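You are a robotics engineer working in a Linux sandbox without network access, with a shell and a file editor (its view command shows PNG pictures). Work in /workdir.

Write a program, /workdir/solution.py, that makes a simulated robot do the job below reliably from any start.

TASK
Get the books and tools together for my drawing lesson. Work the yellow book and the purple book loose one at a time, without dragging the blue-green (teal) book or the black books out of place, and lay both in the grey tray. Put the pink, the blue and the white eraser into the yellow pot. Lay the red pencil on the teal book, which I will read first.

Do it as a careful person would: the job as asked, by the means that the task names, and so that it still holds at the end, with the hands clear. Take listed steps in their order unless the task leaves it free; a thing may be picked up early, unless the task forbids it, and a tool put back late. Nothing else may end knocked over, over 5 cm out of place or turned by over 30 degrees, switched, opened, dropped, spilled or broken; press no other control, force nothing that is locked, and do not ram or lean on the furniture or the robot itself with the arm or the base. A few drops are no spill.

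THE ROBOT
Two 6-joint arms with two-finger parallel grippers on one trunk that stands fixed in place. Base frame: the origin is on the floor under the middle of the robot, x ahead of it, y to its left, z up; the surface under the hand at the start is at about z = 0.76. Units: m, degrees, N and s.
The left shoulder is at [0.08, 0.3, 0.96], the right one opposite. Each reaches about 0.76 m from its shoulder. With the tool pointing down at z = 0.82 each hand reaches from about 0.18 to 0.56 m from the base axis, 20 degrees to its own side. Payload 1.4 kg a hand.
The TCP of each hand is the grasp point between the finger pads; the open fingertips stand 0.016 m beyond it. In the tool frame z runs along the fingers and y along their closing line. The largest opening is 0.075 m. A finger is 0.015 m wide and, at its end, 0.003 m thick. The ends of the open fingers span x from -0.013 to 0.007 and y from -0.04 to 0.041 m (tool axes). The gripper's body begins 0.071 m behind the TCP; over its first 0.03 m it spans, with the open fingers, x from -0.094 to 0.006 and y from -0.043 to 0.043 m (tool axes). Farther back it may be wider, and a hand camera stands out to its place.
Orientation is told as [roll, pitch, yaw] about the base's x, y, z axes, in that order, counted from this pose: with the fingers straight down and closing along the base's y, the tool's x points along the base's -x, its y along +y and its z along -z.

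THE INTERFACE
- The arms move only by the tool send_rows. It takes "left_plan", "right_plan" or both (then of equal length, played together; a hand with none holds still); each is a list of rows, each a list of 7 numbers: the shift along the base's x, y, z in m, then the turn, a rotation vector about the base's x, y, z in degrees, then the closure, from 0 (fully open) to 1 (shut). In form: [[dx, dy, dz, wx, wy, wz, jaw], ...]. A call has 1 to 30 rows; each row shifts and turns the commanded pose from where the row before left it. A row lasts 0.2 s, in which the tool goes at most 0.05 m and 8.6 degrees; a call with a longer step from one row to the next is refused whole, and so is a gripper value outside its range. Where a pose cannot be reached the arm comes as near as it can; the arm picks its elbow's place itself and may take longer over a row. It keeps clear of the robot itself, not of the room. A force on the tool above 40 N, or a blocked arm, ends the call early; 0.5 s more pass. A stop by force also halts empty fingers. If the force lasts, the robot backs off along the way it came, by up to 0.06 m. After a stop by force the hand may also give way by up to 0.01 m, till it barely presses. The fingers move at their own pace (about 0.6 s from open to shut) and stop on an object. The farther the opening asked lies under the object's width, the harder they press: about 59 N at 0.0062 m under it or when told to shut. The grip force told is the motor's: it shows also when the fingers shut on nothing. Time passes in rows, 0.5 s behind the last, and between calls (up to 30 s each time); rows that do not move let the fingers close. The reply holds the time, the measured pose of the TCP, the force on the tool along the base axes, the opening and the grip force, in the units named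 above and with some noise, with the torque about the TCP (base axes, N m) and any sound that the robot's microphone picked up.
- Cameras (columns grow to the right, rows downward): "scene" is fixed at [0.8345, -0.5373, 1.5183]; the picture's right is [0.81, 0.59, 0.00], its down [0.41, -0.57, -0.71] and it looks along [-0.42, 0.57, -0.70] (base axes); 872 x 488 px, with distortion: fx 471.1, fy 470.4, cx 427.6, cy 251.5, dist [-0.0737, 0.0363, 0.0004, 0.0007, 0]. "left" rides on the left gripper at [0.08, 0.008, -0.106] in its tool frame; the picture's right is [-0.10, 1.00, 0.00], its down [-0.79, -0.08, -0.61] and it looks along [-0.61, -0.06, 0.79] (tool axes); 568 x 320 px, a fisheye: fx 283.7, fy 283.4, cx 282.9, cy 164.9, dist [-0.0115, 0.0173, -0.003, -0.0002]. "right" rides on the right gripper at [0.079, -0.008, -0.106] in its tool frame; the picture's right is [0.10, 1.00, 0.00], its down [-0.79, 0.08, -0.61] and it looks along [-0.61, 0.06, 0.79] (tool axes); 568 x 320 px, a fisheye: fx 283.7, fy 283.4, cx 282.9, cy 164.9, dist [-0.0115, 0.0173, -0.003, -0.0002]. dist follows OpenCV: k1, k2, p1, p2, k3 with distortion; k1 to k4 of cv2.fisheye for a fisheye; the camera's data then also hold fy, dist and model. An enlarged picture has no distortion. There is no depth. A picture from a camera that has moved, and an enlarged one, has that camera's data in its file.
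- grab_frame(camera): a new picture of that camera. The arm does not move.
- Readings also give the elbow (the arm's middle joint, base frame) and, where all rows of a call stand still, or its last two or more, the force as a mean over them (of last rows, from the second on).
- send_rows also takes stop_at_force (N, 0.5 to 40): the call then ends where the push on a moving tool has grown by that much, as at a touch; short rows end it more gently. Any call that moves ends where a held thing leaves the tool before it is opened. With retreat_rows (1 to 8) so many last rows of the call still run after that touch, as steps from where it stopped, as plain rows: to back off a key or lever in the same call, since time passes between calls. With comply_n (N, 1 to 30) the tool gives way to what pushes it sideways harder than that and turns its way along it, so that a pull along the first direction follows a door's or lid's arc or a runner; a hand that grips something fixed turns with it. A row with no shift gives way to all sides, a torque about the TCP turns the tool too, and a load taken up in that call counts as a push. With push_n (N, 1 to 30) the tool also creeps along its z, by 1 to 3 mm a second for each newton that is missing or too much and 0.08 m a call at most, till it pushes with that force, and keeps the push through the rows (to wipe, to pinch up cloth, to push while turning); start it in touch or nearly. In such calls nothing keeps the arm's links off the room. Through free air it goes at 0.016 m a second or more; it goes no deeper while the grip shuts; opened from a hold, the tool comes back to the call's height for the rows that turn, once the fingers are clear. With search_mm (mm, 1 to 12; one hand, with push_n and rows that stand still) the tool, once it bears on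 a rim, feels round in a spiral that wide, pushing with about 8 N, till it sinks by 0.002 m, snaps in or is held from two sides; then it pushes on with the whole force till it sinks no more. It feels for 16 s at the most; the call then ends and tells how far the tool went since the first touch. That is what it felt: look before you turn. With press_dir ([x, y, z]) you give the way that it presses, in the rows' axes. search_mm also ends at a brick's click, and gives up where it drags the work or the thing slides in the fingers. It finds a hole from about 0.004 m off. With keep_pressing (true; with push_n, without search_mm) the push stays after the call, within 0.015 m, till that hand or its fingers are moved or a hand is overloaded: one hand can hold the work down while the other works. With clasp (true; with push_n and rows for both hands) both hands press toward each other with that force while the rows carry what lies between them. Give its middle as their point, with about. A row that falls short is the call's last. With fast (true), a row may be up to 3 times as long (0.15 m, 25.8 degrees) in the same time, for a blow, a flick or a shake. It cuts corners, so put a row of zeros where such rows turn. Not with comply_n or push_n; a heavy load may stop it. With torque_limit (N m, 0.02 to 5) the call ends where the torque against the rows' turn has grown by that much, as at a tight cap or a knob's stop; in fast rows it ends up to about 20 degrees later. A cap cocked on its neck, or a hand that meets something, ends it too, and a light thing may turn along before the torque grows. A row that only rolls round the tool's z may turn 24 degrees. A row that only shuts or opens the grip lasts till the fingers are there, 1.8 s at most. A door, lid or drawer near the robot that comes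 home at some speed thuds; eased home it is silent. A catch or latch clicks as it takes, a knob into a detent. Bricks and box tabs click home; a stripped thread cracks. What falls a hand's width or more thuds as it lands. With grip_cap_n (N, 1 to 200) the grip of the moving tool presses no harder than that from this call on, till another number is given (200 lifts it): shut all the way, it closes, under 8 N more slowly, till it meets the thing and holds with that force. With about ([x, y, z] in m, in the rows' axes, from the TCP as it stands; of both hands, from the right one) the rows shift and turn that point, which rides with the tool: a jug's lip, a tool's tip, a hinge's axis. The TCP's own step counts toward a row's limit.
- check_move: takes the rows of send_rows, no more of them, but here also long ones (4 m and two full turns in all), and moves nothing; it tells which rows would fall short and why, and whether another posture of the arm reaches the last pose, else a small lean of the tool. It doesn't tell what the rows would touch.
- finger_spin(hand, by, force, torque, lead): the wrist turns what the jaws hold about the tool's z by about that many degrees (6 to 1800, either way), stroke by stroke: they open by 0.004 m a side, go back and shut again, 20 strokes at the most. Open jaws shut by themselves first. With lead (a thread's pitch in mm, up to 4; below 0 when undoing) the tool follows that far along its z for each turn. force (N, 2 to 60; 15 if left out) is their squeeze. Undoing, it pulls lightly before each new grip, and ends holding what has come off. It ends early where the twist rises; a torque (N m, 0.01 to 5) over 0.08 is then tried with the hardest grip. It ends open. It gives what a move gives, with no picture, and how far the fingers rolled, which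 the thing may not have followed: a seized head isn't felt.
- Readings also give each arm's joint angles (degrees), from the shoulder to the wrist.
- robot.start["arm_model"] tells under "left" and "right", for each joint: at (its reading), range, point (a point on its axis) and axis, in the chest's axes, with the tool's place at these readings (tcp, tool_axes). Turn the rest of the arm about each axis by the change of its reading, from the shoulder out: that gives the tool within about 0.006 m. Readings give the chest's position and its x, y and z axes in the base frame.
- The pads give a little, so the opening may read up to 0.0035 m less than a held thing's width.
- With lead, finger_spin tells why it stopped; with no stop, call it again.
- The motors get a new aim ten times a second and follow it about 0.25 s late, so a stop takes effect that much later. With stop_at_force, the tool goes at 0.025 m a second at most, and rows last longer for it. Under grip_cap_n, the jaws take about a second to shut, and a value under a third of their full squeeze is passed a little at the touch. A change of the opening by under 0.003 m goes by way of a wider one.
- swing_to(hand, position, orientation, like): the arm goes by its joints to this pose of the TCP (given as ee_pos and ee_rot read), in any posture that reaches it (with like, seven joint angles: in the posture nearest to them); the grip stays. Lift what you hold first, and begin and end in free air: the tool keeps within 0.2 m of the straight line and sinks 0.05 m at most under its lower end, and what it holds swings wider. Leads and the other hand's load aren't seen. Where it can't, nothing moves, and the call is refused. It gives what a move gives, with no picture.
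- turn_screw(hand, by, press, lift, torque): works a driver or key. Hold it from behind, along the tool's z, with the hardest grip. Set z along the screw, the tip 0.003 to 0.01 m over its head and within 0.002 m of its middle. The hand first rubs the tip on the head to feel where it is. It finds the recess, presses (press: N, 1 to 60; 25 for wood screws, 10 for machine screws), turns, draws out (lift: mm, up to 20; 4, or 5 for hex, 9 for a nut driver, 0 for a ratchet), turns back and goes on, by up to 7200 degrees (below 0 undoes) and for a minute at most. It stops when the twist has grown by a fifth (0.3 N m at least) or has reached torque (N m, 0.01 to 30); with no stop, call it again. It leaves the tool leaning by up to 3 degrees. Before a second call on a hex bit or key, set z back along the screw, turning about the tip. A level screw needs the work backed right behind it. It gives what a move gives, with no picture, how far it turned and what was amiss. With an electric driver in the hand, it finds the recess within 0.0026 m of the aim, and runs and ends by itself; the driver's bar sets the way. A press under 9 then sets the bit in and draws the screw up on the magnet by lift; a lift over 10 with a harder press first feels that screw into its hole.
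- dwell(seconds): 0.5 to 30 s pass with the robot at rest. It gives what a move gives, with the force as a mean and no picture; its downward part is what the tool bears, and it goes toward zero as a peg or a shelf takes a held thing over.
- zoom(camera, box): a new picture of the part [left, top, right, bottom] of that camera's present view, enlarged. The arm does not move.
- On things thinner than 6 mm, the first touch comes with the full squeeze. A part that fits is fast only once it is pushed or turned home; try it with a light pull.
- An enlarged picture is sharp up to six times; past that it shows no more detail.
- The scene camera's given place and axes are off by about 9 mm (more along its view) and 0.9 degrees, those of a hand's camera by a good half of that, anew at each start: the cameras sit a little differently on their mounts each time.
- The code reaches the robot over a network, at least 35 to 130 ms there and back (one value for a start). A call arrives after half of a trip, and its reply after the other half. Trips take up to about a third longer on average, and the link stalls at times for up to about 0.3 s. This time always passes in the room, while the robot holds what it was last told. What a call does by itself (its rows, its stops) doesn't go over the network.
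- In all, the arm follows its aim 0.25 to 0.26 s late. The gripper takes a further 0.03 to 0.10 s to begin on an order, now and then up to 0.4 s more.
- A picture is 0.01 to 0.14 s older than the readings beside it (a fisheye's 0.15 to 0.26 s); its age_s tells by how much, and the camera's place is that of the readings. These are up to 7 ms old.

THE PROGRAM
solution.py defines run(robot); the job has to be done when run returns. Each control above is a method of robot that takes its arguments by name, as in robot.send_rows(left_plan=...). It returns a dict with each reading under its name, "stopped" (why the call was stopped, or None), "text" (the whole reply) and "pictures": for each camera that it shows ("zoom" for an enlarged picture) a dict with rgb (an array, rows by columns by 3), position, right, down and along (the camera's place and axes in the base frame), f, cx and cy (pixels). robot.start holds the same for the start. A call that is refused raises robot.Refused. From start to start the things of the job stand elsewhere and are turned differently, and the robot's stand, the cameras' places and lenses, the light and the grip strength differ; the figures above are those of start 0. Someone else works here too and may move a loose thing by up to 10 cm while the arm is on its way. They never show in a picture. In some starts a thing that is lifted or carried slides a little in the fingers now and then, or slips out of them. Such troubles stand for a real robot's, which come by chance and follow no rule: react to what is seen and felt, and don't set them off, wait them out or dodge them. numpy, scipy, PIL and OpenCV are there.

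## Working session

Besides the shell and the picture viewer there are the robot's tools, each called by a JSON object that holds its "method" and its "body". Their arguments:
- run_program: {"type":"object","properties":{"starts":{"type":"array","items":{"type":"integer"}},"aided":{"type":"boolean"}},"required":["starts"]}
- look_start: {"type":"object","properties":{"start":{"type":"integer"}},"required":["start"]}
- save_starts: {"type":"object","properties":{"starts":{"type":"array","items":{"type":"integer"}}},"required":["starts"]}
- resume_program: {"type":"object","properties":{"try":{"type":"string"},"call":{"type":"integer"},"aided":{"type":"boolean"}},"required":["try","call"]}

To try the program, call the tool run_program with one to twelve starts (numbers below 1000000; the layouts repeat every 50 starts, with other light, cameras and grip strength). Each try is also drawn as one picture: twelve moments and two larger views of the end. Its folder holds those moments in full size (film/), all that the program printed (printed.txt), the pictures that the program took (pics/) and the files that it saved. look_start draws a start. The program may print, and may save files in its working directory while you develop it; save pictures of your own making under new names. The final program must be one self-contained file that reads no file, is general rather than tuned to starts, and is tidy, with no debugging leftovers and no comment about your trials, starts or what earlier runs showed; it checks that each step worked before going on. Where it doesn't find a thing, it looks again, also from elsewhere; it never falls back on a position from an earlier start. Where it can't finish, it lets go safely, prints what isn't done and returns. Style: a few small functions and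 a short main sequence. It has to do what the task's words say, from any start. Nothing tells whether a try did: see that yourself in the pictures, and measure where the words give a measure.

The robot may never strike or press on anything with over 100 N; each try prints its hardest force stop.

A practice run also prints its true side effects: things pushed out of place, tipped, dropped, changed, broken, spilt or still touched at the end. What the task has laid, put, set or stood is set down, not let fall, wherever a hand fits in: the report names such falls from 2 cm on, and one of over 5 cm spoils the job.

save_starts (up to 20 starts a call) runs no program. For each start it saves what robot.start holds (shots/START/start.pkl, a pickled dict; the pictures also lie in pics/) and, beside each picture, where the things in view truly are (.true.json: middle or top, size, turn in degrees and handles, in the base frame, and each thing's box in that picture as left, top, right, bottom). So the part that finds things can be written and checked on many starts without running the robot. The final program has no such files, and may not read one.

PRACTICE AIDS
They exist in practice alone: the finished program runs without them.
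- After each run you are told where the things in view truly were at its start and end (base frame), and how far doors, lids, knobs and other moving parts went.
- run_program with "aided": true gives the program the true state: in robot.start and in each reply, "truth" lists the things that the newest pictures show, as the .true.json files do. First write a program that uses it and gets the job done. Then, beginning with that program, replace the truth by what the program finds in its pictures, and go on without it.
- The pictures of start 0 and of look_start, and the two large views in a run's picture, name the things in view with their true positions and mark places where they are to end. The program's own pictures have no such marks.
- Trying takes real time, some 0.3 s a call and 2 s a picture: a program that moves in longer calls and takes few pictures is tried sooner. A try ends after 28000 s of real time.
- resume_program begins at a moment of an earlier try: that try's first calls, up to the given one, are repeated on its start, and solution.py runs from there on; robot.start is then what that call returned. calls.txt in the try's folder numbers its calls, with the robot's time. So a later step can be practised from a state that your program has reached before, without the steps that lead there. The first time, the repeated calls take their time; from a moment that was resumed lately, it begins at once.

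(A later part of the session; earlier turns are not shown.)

{"method": "run_program", "body": {"starts": [85,89,102,103,108,111,112,121,128,133,134,138]}}

```text
start 85: the program ran to its end; ended at 553 s after 316 calls; force stops 0; side effects: none; picture: runs/026_start85/film.png
truly, at the start (base frame, m): book middle [0.57, 0.222, 0.913], turned 5.0 degrees; drawing tray middle [0.62, -0.1, 0.792], turned 0.0 degrees; book middle [0.59, 0.222, 0.879], turned 5.0 degrees; big eraser middle [0.4, 0.074, 0.766], turned -168.0 degrees; pencil pot middle [0.38, -0.135, 0.81], turned 52.0 degrees; eraser middle [0.424, -0.38, 0.766], turned -118.0 degrees; small eraser middle [0.362, -0.253, 0.765], turned 177.0 degrees; two B pencil middle [0.318, 0.016, 0.764], turned -98.0 degrees; book middle [0.61, 0.23, 0.845], turned 5.0 degrees; book middle [0.63, 0.226, 0.811], turned 5.0 degrees; book middle [0.63, 0.23, 0.777], turned 5.0 degrees; hard pencil middle [0.65, -0.35, 0.764], turned -8.0 degrees; soft pencil middle [0.645, -0.385, 0.764], turned 3.0 degrees; shavings drawer middle [0.716, -0.515, 0.781], slid to 0.0 (shut 0.0, open 0.05); sharpener crank middle [0.72, -0.584, 0.819], turned to 0.0 degrees (shut 0.0, open 360.0)
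truly, at the end (base frame, m): book middle [0.658, -0.09, 0.781], turned -168.0 degrees; drawing tray middle [0.621, -0.1, 0.792], turned 0.0 degrees; book middle [0.651, -0.092, 0.815], turned -167.0 degrees; pencil pot middle [0.38, -0.135, 0.81], turned 52.0 degrees; two B pencil middle [0.601, 0.229, 0.866], turned 89.0 degrees; book middle [0.61, 0.23, 0.845], turned 4.0 degrees
truly, parts that move: shavings drawer slides from 0 (shut) to 50 (open) mm: 0 at the start, 0 to 0 on the way, 0 at the end; sharpener crank turns from 0 (shut) to 360 (open) degrees: 0 at the start, 0 to 0 on the way, 0 at the end; eraser drawer slides from 0 (shut) to 320 (open) mm: 0 at the start, 0 to 0 on the way, 0 at the end; instrument drawer slides from 0 (shut) to 320 (open) mm: 0 at the start, 0 to 0 on the way, 0 at the end; lamp head turns from -25 (shut) to 20 (open) degrees: 0 at the start, 0 to 0 on the way, 0 at the end; lamp switch turns from -10 (shut) to 10 (open) degrees: 10 at the start, 10 to 10 on the way, 10 at the end; pencil drawer slides from 0 (shut) to 320 (open) mm: 0 at the start, 0 to 0 on the way, 0 at the end
Trouble: the blue eraser has moved
Not in its place: nothing

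start 89: the program ran to its end; ended at 603 s after 336 calls; force stops 0; side effects: none; picture: runs/026_start89/film.png
truly, at the start (base frame, m): book middle [0.57, 0.172, 0.913], turned 5.0 degrees; drawing tray middle [0.674, -0.129, 0.792], turned 84.0 degrees; book middle [0.59, 0.172, 0.879], turned 5.0 degrees; big eraser middle [0.434, 0.007, 0.766], turned -109.0 degrees; pencil pot middle [0.385, -0.199, 0.81], turned 52.0 degrees; eraser middle [0.378, -0.305, 0.766], turned -16.0 degrees; small eraser middle [0.354, -0.411, 0.765], turned -106.0 degrees; two B pencil middle [0.33, -0.032, 0.764], turned 66.0 degrees; book middle [0.61, 0.18, 0.845], turned 5.0 degrees; book middle [0.63, 0.176, 0.811], turned 5.0 degrees; book middle [0.63, 0.18, 0.777], turned 5.0 degrees; hard pencil middle [0.65, -0.4, 0.764], turned -8.0 degrees; soft pencil middle [0.645, -0.435, 0.764], turned 3.0 degrees; shavings drawer middle [0.716, -0.565, 0.781], slid to 0.0 (shut 0.0, open 0.05)
truly, at the end (base frame, m): book middle [0.709, -0.135, 0.781], turned 172.0 degrees; drawing tray middle [0.674, -0.129, 0.792], turned 84.0 degrees; book middle [0.706, -0.134, 0.815], turned 173.0 degrees; pencil pot middle [0.385, -0.199, 0.81], turned 52.0 degrees; eraser middle [0.386, -0.205, 0.795], turned 13.0 degrees; two B pencil middle [0.596, 0.179, 0.866], turned 91.0 degrees; book middle [0.61, 0.18, 0.845], turned 4.0 degrees
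truly, parts that move: shavings drawer slides from 0 (shut) to 50 (open) mm: 0 at the start, 0 to 0 on the way, 0 at the end; eraser drawer slides from 0 (shut) to 320 (open) mm: 0 at the start, 0 to 0 on the way, 0 at the end; instrument drawer slides from 0 (shut) to 320 (open) mm: 0 at the start, 0 to 0 on the way, 0 at the end; lamp switch turns from -10 (shut) to 10 (open) degrees: 10 at the start, 10 to 10 on the way, 10 at the end; lamp head turns from -25 (shut) to 20 (open) degrees: 0 at the start, 0 to 0 on the way, 0 at the end; pencil drawer slides from 0 (shut) to 320 (open) mm: 0 at the start, 0 to 0 on the way, 0 at the end; sharpener crank turns from 0 (shut) to 360 (open) degrees: 0 at the start, 0 to 0 on the way, 0 at the end
Not in its place: nothing

start 102: the program ran to its end; ended at 643 s after 359 calls; force stops 0; side effects: none; picture: runs/026_start102/film.png
truly, at the start (base frame, m): book middle [0.62, 0.172, 0.913], turned 5.0 degrees; drawing tray middle [0.724, -0.122, 0.792], turned -86.0 degrees; book middle [0.64, 0.172, 0.879], turned 5.0 degrees; big eraser middle [0.454, -0.039, 0.766], turned 112.0 degrees; pencil pot middle [0.419, -0.189, 0.81], turned -161.0 degrees; eraser middle [0.47, -0.274, 0.766], turned -170.0 degrees; small eraser middle [0.403, -0.395, 0.765], turned 84.0 degrees; two B pencil middle [0.37, 0.039, 0.764], turned -55.0 degrees; book middle [0.66, 0.18, 0.845], turned 5.0 degrees; eraser drawer middle [0.547, -0.307, 0.659], slid to 0.0 (shut 0.0, open 0.32); book middle [0.68, 0.176, 0.811], turned 5.0 degrees; book middle [0.68, 0.18, 0.777], turned 5.0 degrees; hard pencil middle [0.7, -0.4, 0.764], turned -8.0 degrees; instrument drawer middle [0.547, 0.1, 0.659], slid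 to 0.0 (shut 0.0, open 0.32); soft pencil middle [0.695, -0.435, 0.764], turned 3.0 degrees
truly, at the end (base frame, m): book middle [0.762, -0.116, 0.781], turned 21.0 degrees; drawing tray middle [0.724, -0.122, 0.792], turned -85.0 degrees; book middle [0.736, -0.12, 0.815], turned 16.0 degrees; pencil pot middle [0.42, -0.189, 0.81], turned -161.0 degrees; two B pencil middle [0.653, 0.184, 0.866], turned 90.0 degrees; book middle [0.66, 0.18, 0.845], turned 4.0 degrees
truly, parts that move: eraser drawer slides from 0 (shut) to 320 (open) mm: 0 at the start, 0 to 0 on the way, 0 at the end; instrument drawer slides from 0 (shut) to 320 (open) mm: 0 at the start, 0 to 0 on the way, 0 at the end; lamp head turns from -25 (shut) to 20 (open) degrees: 0 at the start, 0 to 0 on the way, 0 at the end; lamp switch turns from -10 (shut) to 10 (open) degrees: 10 at the start, 10 to 10 on the way, 10 at the end; shavings drawer slides from 0 (shut) to 50 (open) mm: 0 at the start, 0 to 0 on the way, 0 at the end; sharpener crank turns from 0 (shut) to 360 (open) degrees: 0 at the start, 0 to 0 on the way, 0 at the end
Trouble: the pink eraser has moved
Not in its place: nothing

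start 103: the program ran to its end; ended at 532 s after 302 calls; force stops 0; side effects: none; picture: runs/026_start103/film.png
truly, at the start (base frame, m): book middle [0.57, 0.222, 0.913], turned 5.0 degrees; drawing tray middle [0.62, -0.1, 0.792], turned 0.0 degrees; book middle [0.59, 0.222, 0.879], turned 5.0 degrees; big eraser middle [0.344, 0.03, 0.766], turned -171.0 degrees; pencil pot middle [0.439, -0.168, 0.81], turned 180.0 degrees; eraser middle [0.397, -0.253, 0.766], turned -133.0 degrees; small eraser middle [0.327, -0.169, 0.765], turned -135.0 degrees; two B pencil middle [0.332, 0.106, 0.764], turned -149.0 degrees; book middle [0.61, 0.23, 0.845], turned 5.0 degrees; book middle [0.63, 0.226, 0.811], turned 5.0 degrees; book middle [0.63, 0.23, 0.777], turned 5.0 degrees; hard pencil middle [0.65, -0.35, 0.764], turned -8.0 degrees; soft pencil middle [0.645, -0.385, 0.764], turned 3.0 degrees; shavings drawer middle [0.716, -0.515, 0.781], slid to 0.0 (shut 0.0, open 0.05)
truly, at the end (base frame, m): book middle [0.648, -0.092, 0.781], turned -171.0 degrees; drawing tray middle [0.62, -0.1, 0.792], turned 0.0 degrees; book middle [0.65, -0.093, 0.815], turned -171.0 degrees; pencil pot middle [0.44, -0.168, 0.81], turned 180.0 degrees; two B pencil middle [0.596, 0.23, 0.866], turned 60.0 degrees; book middle [0.61, 0.23, 0.845], turned 4.0 degrees
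truly, parts that move: shavings drawer slides from 0 (shut) to 50 (open) mm: 0 at the start, 0 to 0 on the way, 0 at the end; eraser drawer slides from 0 (shut) to 320 (open) mm: 0 at the start, 0 to 0 on the way, 0 at the end; instrument drawer slides from 0 (shut) to 320 (open) mm: 0 at the start, 0 to 0 on the way, 0 at the end; lamp head turns from -25 (shut) to 20 (open) degrees: 0 at the start, 0 to 0 on the way, 0 at the end; lamp switch turns from -10 (shut) to 10 (open) degrees: 10 at the start, 10 to 10 on the way, 10 at the end; pencil drawer slides from 0 (shut) to 320 (open) mm: 0 at the start, 0 to 0 on the way, 0 at the end; sharpener crank turns from 0 (shut) to 360 (open) degrees: 0 at the start, 0 to 0 on the way, 0 at the end
Not in its place: nothing

start 108: the program ran to its end; ended at 614 s after 337 calls; force stops 0; side effects: none; picture: runs/026_start108/film.png
truly, at the start (base frame, m): book middle [0.62, 0.222, 0.913], turned 5.0 degrees; drawing tray middle [0.714, -0.07, 0.792], turned -87.0 degrees; book middle [0.64, 0.222, 0.879], turned 5.0 degrees; big eraser middle [0.459, -0.022, 0.766], turned -31.0 degrees; pencil pot middle [0.421, -0.154, 0.81], turned -30.0 degrees; eraser middle [0.45, -0.37, 0.766], turned 101.0 degrees; small eraser middle [0.393, -0.291, 0.765], turned -128.0 degrees; two B pencil middle [0.37, 0.025, 0.764], turned 51.0 degrees; book middle [0.66, 0.23, 0.845], turned 5.0 degrees; book middle [0.68, 0.226, 0.811], turned 5.0 degrees; book middle [0.68, 0.23, 0.777], turned 5.0 degrees; hard pencil middle [0.7, -0.35, 0.764], turned -8.0 degrees; soft pencil middle [0.695, -0.385, 0.764], turned 3.0 degrees; shavings drawer middle [0.766, -0.515, 0.781], slid to 0.0 (shut 0.0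, open 0.05)
truly, at the end (base frame, m): book middle [0.756, -0.065, 0.781], turned -164.0 degrees; drawing tray middle [0.714, -0.07, 0.792], turned -87.0 degrees; book middle [0.747, -0.065, 0.815], turned -162.0 degrees; pencil pot middle [0.421, -0.154, 0.81], turned -30.0 degrees; two B pencil middle [0.653, 0.229, 0.866], turned -90.0 degrees; book middle [0.66, 0.23, 0.845], turned 4.0 degrees
truly, parts that move: shavings drawer slides from 0 (shut) to 50 (open) mm: 0 at the start, 0 to 0 on the way, 0 at the end; eraser drawer slides from 0 (shut) to 320 (open) mm: 0 at the start, 0 to 0 on the way, 0 at the end; instrument drawer slides from 0 (shut) to 320 (open) mm: 0 at the start, 0 to 0 on the way, 0 at the end; lamp head turns from -25 (shut) to 20 (open) degrees: 0 at the start, 0 to 0 on the way, 0 at the end; lamp switch turns from -10 (shut) to 10 (open) degrees: 10 at the start, 10 to 10 on the way, 10 at the end; sharpener crank turns from 0 (shut) to 360 (open) degrees: 0 at the start, 0 to 0 on the way, 0 at the end
Not in its place: nothing

start 111: the program ran to its end; ended at 568 s after 326 calls; force stops 0; side effects: none; picture: runs/026_start111/film.png
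truly, at the start (base frame, m): book middle [0.62, 0.272, 0.913], turned 5.0 degrees; drawing tray middle [0.67, -0.05, 0.792], turned 0.0 degrees; book middle [0.64, 0.272, 0.879], turned 5.0 degrees; big eraser middle [0.373, 0.037, 0.766], turned -4.0 degrees; pencil pot middle [0.393, -0.147, 0.81], turned -177.0 degrees; eraser middle [0.491, -0.151, 0.766], turned 18.0 degrees; small eraser middle [0.433, -0.288, 0.765], turned 157.0 degrees; two B pencil middle [0.468, 0.164, 0.764], turned 51.0 degrees; book middle [0.66, 0.28, 0.845], turned 5.0 degrees; book middle [0.68, 0.276, 0.811], turned 5.0 degrees; book middle [0.68, 0.28, 0.777], turned 5.0 degrees; soft pencil middle [0.695, -0.335, 0.764], turned 3.0 degrees; hard pencil middle [0.7, -0.3, 0.764], turned -8.0 degrees; shavings drawer middle [0.766, -0.465, 0.781], slid to 0.0 (shut 0.0, open 0.05)
truly, at the end (base frame, m): book middle [0.711, -0.044, 0.781], turned -175.0 degrees; drawing tray middle [0.671, -0.05, 0.792], turned 0.0 degrees; book middle [0.704, -0.046, 0.815], turned -176.0 degrees; pencil pot middle [0.393, -0.147, 0.81], turned -177.0 degrees; two B pencil middle [0.644, 0.279, 0.866], turned 60.0 degrees; book middle [0.66, 0.28, 0.845], turned 4.0 degrees
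truly, parts that move: shavings drawer slides from 0 (shut) to 50 (open) mm: 0 at the start, 0 to 0 on the way, 0 at the end; eraser drawer slides from 0 (shut) to 320 (open) mm: 0 at the start, 0 to 0 on the way, 0 at the end; instrument drawer slides from 0 (shut) to 320 (open) mm: 0 at the start, 0 to 0 on the way, 0 at the end; lamp head turns from -25 (shut) to 20 (open) degrees: 0 at the start, 0 to 0 on the way, 0 at the end; sharpener crank turns from 0 (shut) to 360 (open) degrees: 0 at the start, 0 to 0 on the way, 0 at the end; pencil drawer slides from 0 (shut) to 320 (open) mm: 0 at the start, 0 to 0 on the way, 0 at the end
Trouble: the pink eraser is not in the fingers
Not in its place: nothing

start 112: the program ran to its end; ended at 561 s after 307 calls; force stops 0; side effects: none; picture: runs/026_start112/film.png
truly, at the start (base frame, m): book middle [0.57, 0.272, 0.913], turned 5.0 degrees; drawing tray middle [0.62, -0.05, 0.792], turned 0.0 degrees; book middle [0.59, 0.272, 0.879], turned 5.0 degrees; big eraser middle [0.431, -0.056, 0.766], turned 99.0 degrees; pencil pot middle [0.402, -0.193, 0.81], turned 73.0 degrees; eraser middle [0.36, -0.29, 0.766], turned 83.0 degrees; small eraser middle [0.306, -0.291, 0.765], turned -119.0 degrees; two B pencil middle [0.431, 0.159, 0.764], turned -65.0 degrees; book middle [0.61, 0.28, 0.845], turned 5.0 degrees; soft pencil middle [0.645, -0.335, 0.764], turned 3.0 degrees; hard pencil middle [0.65, -0.3, 0.764], turned -8.0 degrees; shavings drawer middle [0.716, -0.465, 0.781], slid to 0.0 (shut 0.0, open 0.05); book middle [0.63, 0.276, 0.811], turned 5.0 degrees; lamp switch middle [0.618, 0.807, 0.793], turned to 10.0 degrees (shut -10.0, open 10.0); book middle [0.63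, 0.28, 0.777], turned 5.0 degrees
truly, at the end (base frame, m): book middle [0.65, -0.041, 0.781], turned -173.0 degrees; drawing tray middle [0.624, -0.052, 0.792], turned 1.0 degrees; book middle [0.666, -0.042, 0.815], turned -158.0 degrees; pencil pot middle [0.402, -0.193, 0.81], turned 73.0 degrees; two B pencil middle [0.595, 0.279, 0.866], turned -120.0 degrees; book middle [0.61, 0.28, 0.845], turned -44.0 degrees
truly, parts that move: shavings drawer slides from 0 (shut) to 50 (open) mm: 0 at the start, 0 to 0 on the way, 0 at the end; lamp switch turns from -10 (shut) to 10 (open) degrees: 10 at the start, 10 to 10 on the way, 10 at the end; eraser drawer slides from 0 (shut) to 320 (open) mm: 0 at the start, 0 to 0 on the way, 0 at the end; sharpener crank turns from 0 (shut) to 360 (open) degrees: 0 at the start, 0 to 0 on the way, 0 at the end; instrument drawer slides from 0 (shut) to 320 (open) mm: 0 at the start, 0 to 0 on the way, 0 at the end; pencil drawer slides from 0 (shut) to 320 (open) mm: 0 at the start, 0 to 0 on the way, 0 at the end
Not in its place: nothing

start 121: the program ran to its end; ended at 640 s after 360 calls; force stops 0; side effects: none; picture: runs/026_start121/film.png
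truly, at the start (base frame, m): book middle [0.57, 0.272, 0.913], turned 5.0 degrees; drawing tray middle [0.67, -0.009, 0.792], turned -92.0 degrees; book middle [0.59, 0.272, 0.879], turned 5.0 degrees; big eraser middle [0.394, 0.105, 0.766], turned -47.0 degrees; pencil pot middle [0.399, -0.146, 0.81], turned -148.0 degrees; eraser middle [0.469, -0.316, 0.766], turned 141.0 degrees; small eraser middle [0.362, -0.319, 0.765], turned -167.0 degrees; two B pencil middle [0.326, -0.008, 0.764], turned -54.0 degrees; book middle [0.61, 0.28, 0.845], turned 5.0 degrees; book middle [0.63, 0.276, 0.811], turned 5.0 degrees; book middle [0.63, 0.28, 0.777], turned 5.0 degrees; soft pencil middle [0.645, -0.335, 0.764], turned 3.0 degrees; hard pencil middle [0.65, -0.3, 0.764], turned -8.0 degrees; shavings drawer middle [0.716, -0.465, 0.781], slid to 0.0 (shut 0.0, open 0.05)
truly, at the end (base frame, m): book middle [0.706, -0.006, 0.781], turned -178.0 degrees; drawing tray middle [0.67, -0.009, 0.792], turned -92.0 degrees; book middle [0.704, -0.007, 0.815], turned 180.0 degrees; pencil pot middle [0.399, -0.146, 0.81], turned -148.0 degrees; two B pencil middle [0.593, 0.277, 0.866], turned -120.0 degrees; book middle [0.61, 0.28, 0.845], turned 4.0 degrees
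truly, parts that move: shavings drawer slides from 0 (shut) to 50 (open) mm: 0 at the start, 0 to 0 on the way, 0 at the end; eraser drawer slides from 0 (shut) to 320 (open) mm: 0 at the start, 0 to 0 on the way, 0 at the end; sharpener crank turns from 0 (shut) to 360 (open) degrees: 0 at the start, 0 to 0 on the way, 0 at the end; instrument drawer slides from 0 (shut) to 320 (open) mm: 0 at the start, 0 to 0 on the way, 0 at the end
Trouble: the blue eraser is not in the fingers
Not in its place: nothing

start 128: the program ran to its end; ended at 526 s after 301 calls; force stops 0; side effects: none; picture: runs/026_start128/film.png
truly, at the start (base frame, m): book middle [0.52, 0.222, 0.913], turned 5.0 degrees; drawing tray middle [0.545, -0.076, 0.792], turned -179.0 degrees; book middle [0.54, 0.222, 0.879], turned 5.0 degrees; big eraser middle [0.372, 0.062, 0.766], turned -90.0 degrees; pencil pot middle [0.299, -0.181, 0.81], turned 3.0 degrees; eraser middle [0.39, -0.213, 0.766], turned -86.0 degrees; small eraser middle [0.424, -0.321, 0.765], turned -155.0 degrees; two B pencil middle [0.285, -0.015, 0.764], turned 96.0 degrees; book middle [0.56, 0.23, 0.845], turned 5.0 degrees; hard pencil middle [0.6, -0.35, 0.764], turned -8.0 degrees; soft pencil middle [0.595, -0.385, 0.764], turned 3.0 degrees; book middle [0.58, 0.226, 0.811], turned 5.0 degrees; book middle [0.58, 0.23, 0.777], turned 5.0 degrees; shavings drawer middle [0.666, -0.515, 0.781], slid to 0.0 (shut 0.0, open 0.05); sharpener crank middle [0.67, -0.584, 0.819], turned to 0.0 degrees (shut 0.0, open 360.0); colour pencil middle [0.79, -0.285, 0.764], turned 1.0 degrees
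truly, at the end (base frame, m): book middle [0.577, -0.071, 0.781], turned -178.0 degrees; drawing tray middle [0.545, -0.076, 0.792], turned -179.0 degrees; book middle [0.573, -0.072, 0.815], turned -178.0 degrees; pencil pot middle [0.299, -0.181, 0.81], turned 2.0 degrees; eraser middle [0.302, -0.183, 0.795], turned 36.0 degrees; two B pencil middle [0.546, 0.222, 0.866], turned -91.0 degrees; book middle [0.56, 0.23, 0.845], turned -5.0 degrees
truly, parts that move: shavings drawer slides from 0 (shut) to 50 (open) mm: 0 at the start, 0 to 0 on the way, 0 at the end; sharpener crank turns from 0 (shut) to 360 (open) degrees: 0 at the start, 0 to 0 on the way, 0 at the end; eraser drawer slides from 0 (shut) to 320 (open) mm: 0 at the start, 0 to 0 on the way, 0 at the end; instrument drawer slides from 0 (shut) to 320 (open) mm: 0 at the start, 0 to 0 on the way, 0 at the end; pencil drawer slides from 0 (shut) to 320 (open) mm: 0 at the start, 0 to 0 on the way, 0 at the end
Not in its place: nothing

start 133: the program ran to its end; ended at 608 s after 344 calls; force stops 0; side effects: none; picture: runs/026_start133/film.png
truly, at the start (base frame, m): book middle [0.52, 0.272, 0.913], turned 5.0 degrees; drawing tray middle [0.57, -0.05, 0.792], turned 0.0 degrees; book middle [0.54, 0.272, 0.879], turned 5.0 degrees; big eraser middle [0.414, 0.008, 0.766], turned -97.0 degrees; pencil pot middle [0.304, -0.131, 0.81], turned -21.0 degrees; eraser middle [0.342, -0.293, 0.766], turned 14.0 degrees; small eraser middle [0.265, -0.217, 0.765], turned 94.0 degrees; two B pencil middle [0.336, 0.17, 0.764], turned -70.0 degrees; book middle [0.56, 0.28, 0.845], turned 5.0 degrees; soft pencil middle [0.595, -0.335, 0.764], turned 3.0 degrees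; hard pencil middle [0.6, -0.3, 0.764], turned -8.0 degrees; book middle [0.58, 0.276, 0.811], turned 5.0 degrees; book middle [0.58, 0.28, 0.777], turned 5.0 degrees; shavings drawer middle [0.666, -0.465, 0.781], slid to 0.0 (shut 0.0, open 0.05); sharpener crank middle [0.67, -0.534, 0.819], turned to 0.0 degrees (shut 0.0, open 360.0); colour pencil middle [0.79, -0.235, 0.764], turned 1.0 degrees
truly, at the end (base frame, m): book middle [0.609, -0.036, 0.781], turned -174.0 degrees; drawing tray middle [0.571, -0.05, 0.792], turned 0.0 degrees; book middle [0.604, -0.042, 0.815], turned -177.0 degrees; pencil pot middle [0.305, -0.131, 0.81], turned -21.0 degrees; two B pencil middle [0.543, 0.285, 0.866], turned 119.0 degrees; book middle [0.56, 0.28, 0.845], turned 4.0 degrees
truly, parts that move: shavings drawer slides from 0 (shut) to 50 (open) mm: 0 at the start, 0 to 0 on the way, 0 at the end; sharpener crank turns from 0 (shut) to 360 (open) degrees: 0 at the start, 0 to 0 on the way, 0 at the end; instrument drawer slides from 0 (shut) to 320 (open) mm: 0 at the start, 0 to 0 on the way, 0 at the end; lamp head turns from -25 (shut) to 20 (open) degrees: 0 at the start, 0 to 0 on the way, 0 at the end; eraser drawer slides from 0 (shut) to 320 (open) mm: 0 at the start, 0 to 0 on the way, 0 at the end; pencil drawer slides from 0 (shut) to 320 (open) mm: 0 at the start, 0 to 0 on the way, 0 at the end
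Trouble: the pink eraser is not in the fingers
Not in its place: nothing

start 134: the program ran to its end; ended at 619 s after 329 calls; force stops 0; side effects: none; picture: runs/026_start134/film.png
truly, at the start (base frame, m): book middle [0.52, 0.272, 0.913], turned 5.0 degrees; drawing tray middle [0.631, -0.011, 0.792], turned -86.0 degrees; book middle [0.54, 0.272, 0.879], turned 5.0 degrees; big eraser middle [0.314, -0.009, 0.766], turned 172.0 degrees; pencil pot middle [0.317, -0.101, 0.81], turned -35.0 degrees; eraser middle [0.488, -0.264, 0.766], turned 96.0 degrees; small eraser middle [0.4, -0.329, 0.765], turned -64.0 degrees; two B pencil middle [0.279, 0.081, 0.764], turned -143.0 degrees; book middle [0.56, 0.28, 0.845], turned 5.0 degrees; soft pencil middle [0.595, -0.335, 0.764], turned 3.0 degrees; hard pencil middle [0.6, -0.3, 0.764], turned -8.0 degrees; book middle [0.58, 0.276, 0.811], turned 5.0 degrees; book middle [0.58, 0.28, 0.777], turned 5.0 degrees; shavings drawer middle [0.666, -0.465, 0.781], slid to 0.0 (shut 0.0, open 0.05); sharpener crank middle [0.67, -0.534, 0.819], turned to 0.0 degrees (shut 0.0, open 360.0); colour pencil middle [0.79, -0.235, 0.764], turned 1.0 degrees
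truly, at the end (base frame, m): book middle [0.663, -0.008, 0.781], turned -175.0 degrees; drawing tray middle [0.631, -0.011, 0.792], turned -86.0 degrees; book middle [0.656, -0.009, 0.815], turned -175.0 degrees; pencil pot middle [0.318, -0.1, 0.81], turned -35.0 degrees; eraser middle [0.32, -0.099, 0.795], turned -137.0 degrees; two B pencil middle [0.545, 0.279, 0.866], turned -61.0 degrees; book middle [0.56, 0.28, 0.845], turned 4.0 degrees
truly, parts that move: shavings drawer slides from 0 (shut) to 50 (open) mm: 0 at the start, 0 to 0 on the way, 0 at the end; sharpener crank turns from 0 (shut) to 360 (open) degrees: 0 at the start, 0 to 0 on the way, 0 at the end; eraser drawer slides from 0 (shut) to 320 (open) mm: 0 at the start, 0 to 0 on the way, 0 at the end; instrument drawer slides from 0 (shut) to 320 (open) mm: 0 at the start, 0 to 0 on the way, 0 at the end; lamp head turns from -25 (shut) to 20 (open) degrees: 0 at the start, 0 to 0 on the way, 0 at the end
Not in its place: nothing

start 138: the program ran to its end; ended at 689 s after 383 calls; force stops 0; side effects: none; picture: runs/026_start138/film.png
truly, at the start (base frame, m): book middle [0.57, 0.272, 0.913], turned 5.0 degrees; drawing tray middle [0.62, -0.05, 0.792], turned 0.0 degrees; book middle [0.59, 0.272, 0.879], turned 5.0 degrees; big eraser middle [0.469, 0.182, 0.766], turned -36.0 degrees; pencil pot middle [0.413, -0.089, 0.81], turned 162.0 degrees; eraser middle [0.335, -0.298, 0.766], turned 91.0 degrees; small eraser middle [0.372, -0.317, 0.765], turned -73.0 degrees; two B pencil middle [0.41, 0.058, 0.764], turned -26.0 degrees; book middle [0.61, 0.28, 0.845], turned 5.0 degrees; book middle [0.63, 0.276, 0.811], turned 5.0 degrees; book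 middle [0.63, 0.28, 0.777], turned 5.0 degrees; soft pencil middle [0.645, -0.335, 0.764], turned 3.0 degrees; hard pencil middle [0.65, -0.3, 0.764], turned -8.0 degrees; shavings drawer middle [0.716, -0.465, 0.781], slid to 0.0 (shut 0.0, open 0.05)
truly, at the end (base frame, m): book middle [0.662, -0.042, 0.781], turned -179.0 degrees; drawing tray middle [0.621, -0.05, 0.792], turned 0.0 degrees; book middle [0.654, -0.047, 0.815], turned 177.0 degrees; pencil pot middle [0.41, -0.098, 0.81], turned 165.0 degrees; eraser middle [0.415, -0.095, 0.795], turned -152.0 degrees; two B pencil middle [0.604, 0.29, 0.866], turned 89.0 degrees; book middle [0.61, 0.28, 0.845], turned 4.0 degrees
truly, parts that move: shavings drawer slides from 0 (shut) to 50 (open) mm: 0 at the start, 0 to 0 on the way, 0 at the end; eraser drawer slides from 0 (shut) to 320 (open) mm: 0 at the start, 0 to 0 on the way, 0 at the end; sharpener crank turns from 0 (shut) to 360 (open) degrees: 0 at the start, 0 to 0 on the way, 0 at the end; instrument drawer slides from 0 (shut) to 320 (open) mm: 0 at the start, 0 to 0 on the way, 0 at the end; lamp head turns from -25 (shut) to 20 (open) degrees: 0 at the start, 0 to 0 on the way, 0 at the end
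Trouble: the pink eraser is not in the fingers
Trouble: stopped in row 8 (right hand): the held thing left the tool; the commanded pose is now the measured one
Not in its place: nothing
```

```bash
cd /workdir; cp solution.py /tmp/solution_026.py; ls runs/026_start138/pics | tail -14; tail -3 runs/026_start138/calls.txt | cut -c1-200
cat > dev/end.py <<'E'
import sys,glob,cv2,numpy as np
T=[]
for d in sys.argv[1:]:
    r=cv2.imread(sorted(glob.glob(d+'/pics/*_right.png'))[-1]);s=cv2.imread(sorted(glob.glob(d+'/film/*.png'))[-1])
    g=lambda im,p:(255*np.clip(im/np.percentile(im,99),0,1)**p).astype('uint8')
    r=cv2.resize(g(cv2.GaussianBlur(r[:210,180:390],(0,0),1),.5),(250,250));h,w=s.shape[:2];s=cv2.resize(g(s[int(h*.35):,int(w*.1):int(w*.95)],.6),(560,250),interpolation=cv2.INTER_AREA)
    t=np.hstack([r,s]);cv2.putText(t,d.split('start')[1],(255,22),0,.8,(0,255,0),2);T.append(t)
T+=[T[0]*0]*(len(T)%2);cv2.imwrite('/tmp/end.png',np.vstack([np.hstack(T[i:i+2]) for i in range(0,len(T),2)]))
E
python dev/end.py runs/026_*
```

```text
373_right.json
373_right.png
386_right.json
386_right.png
393_left.json
393_left.png
397_left.json
397_left.png
400_left.json
400_left.png
404_left.json
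404_left.png
427_left.json
427_left.png
381 682.7 s grab_frame
382 687.2 s send_rows
383 689.0 s send_rows
```

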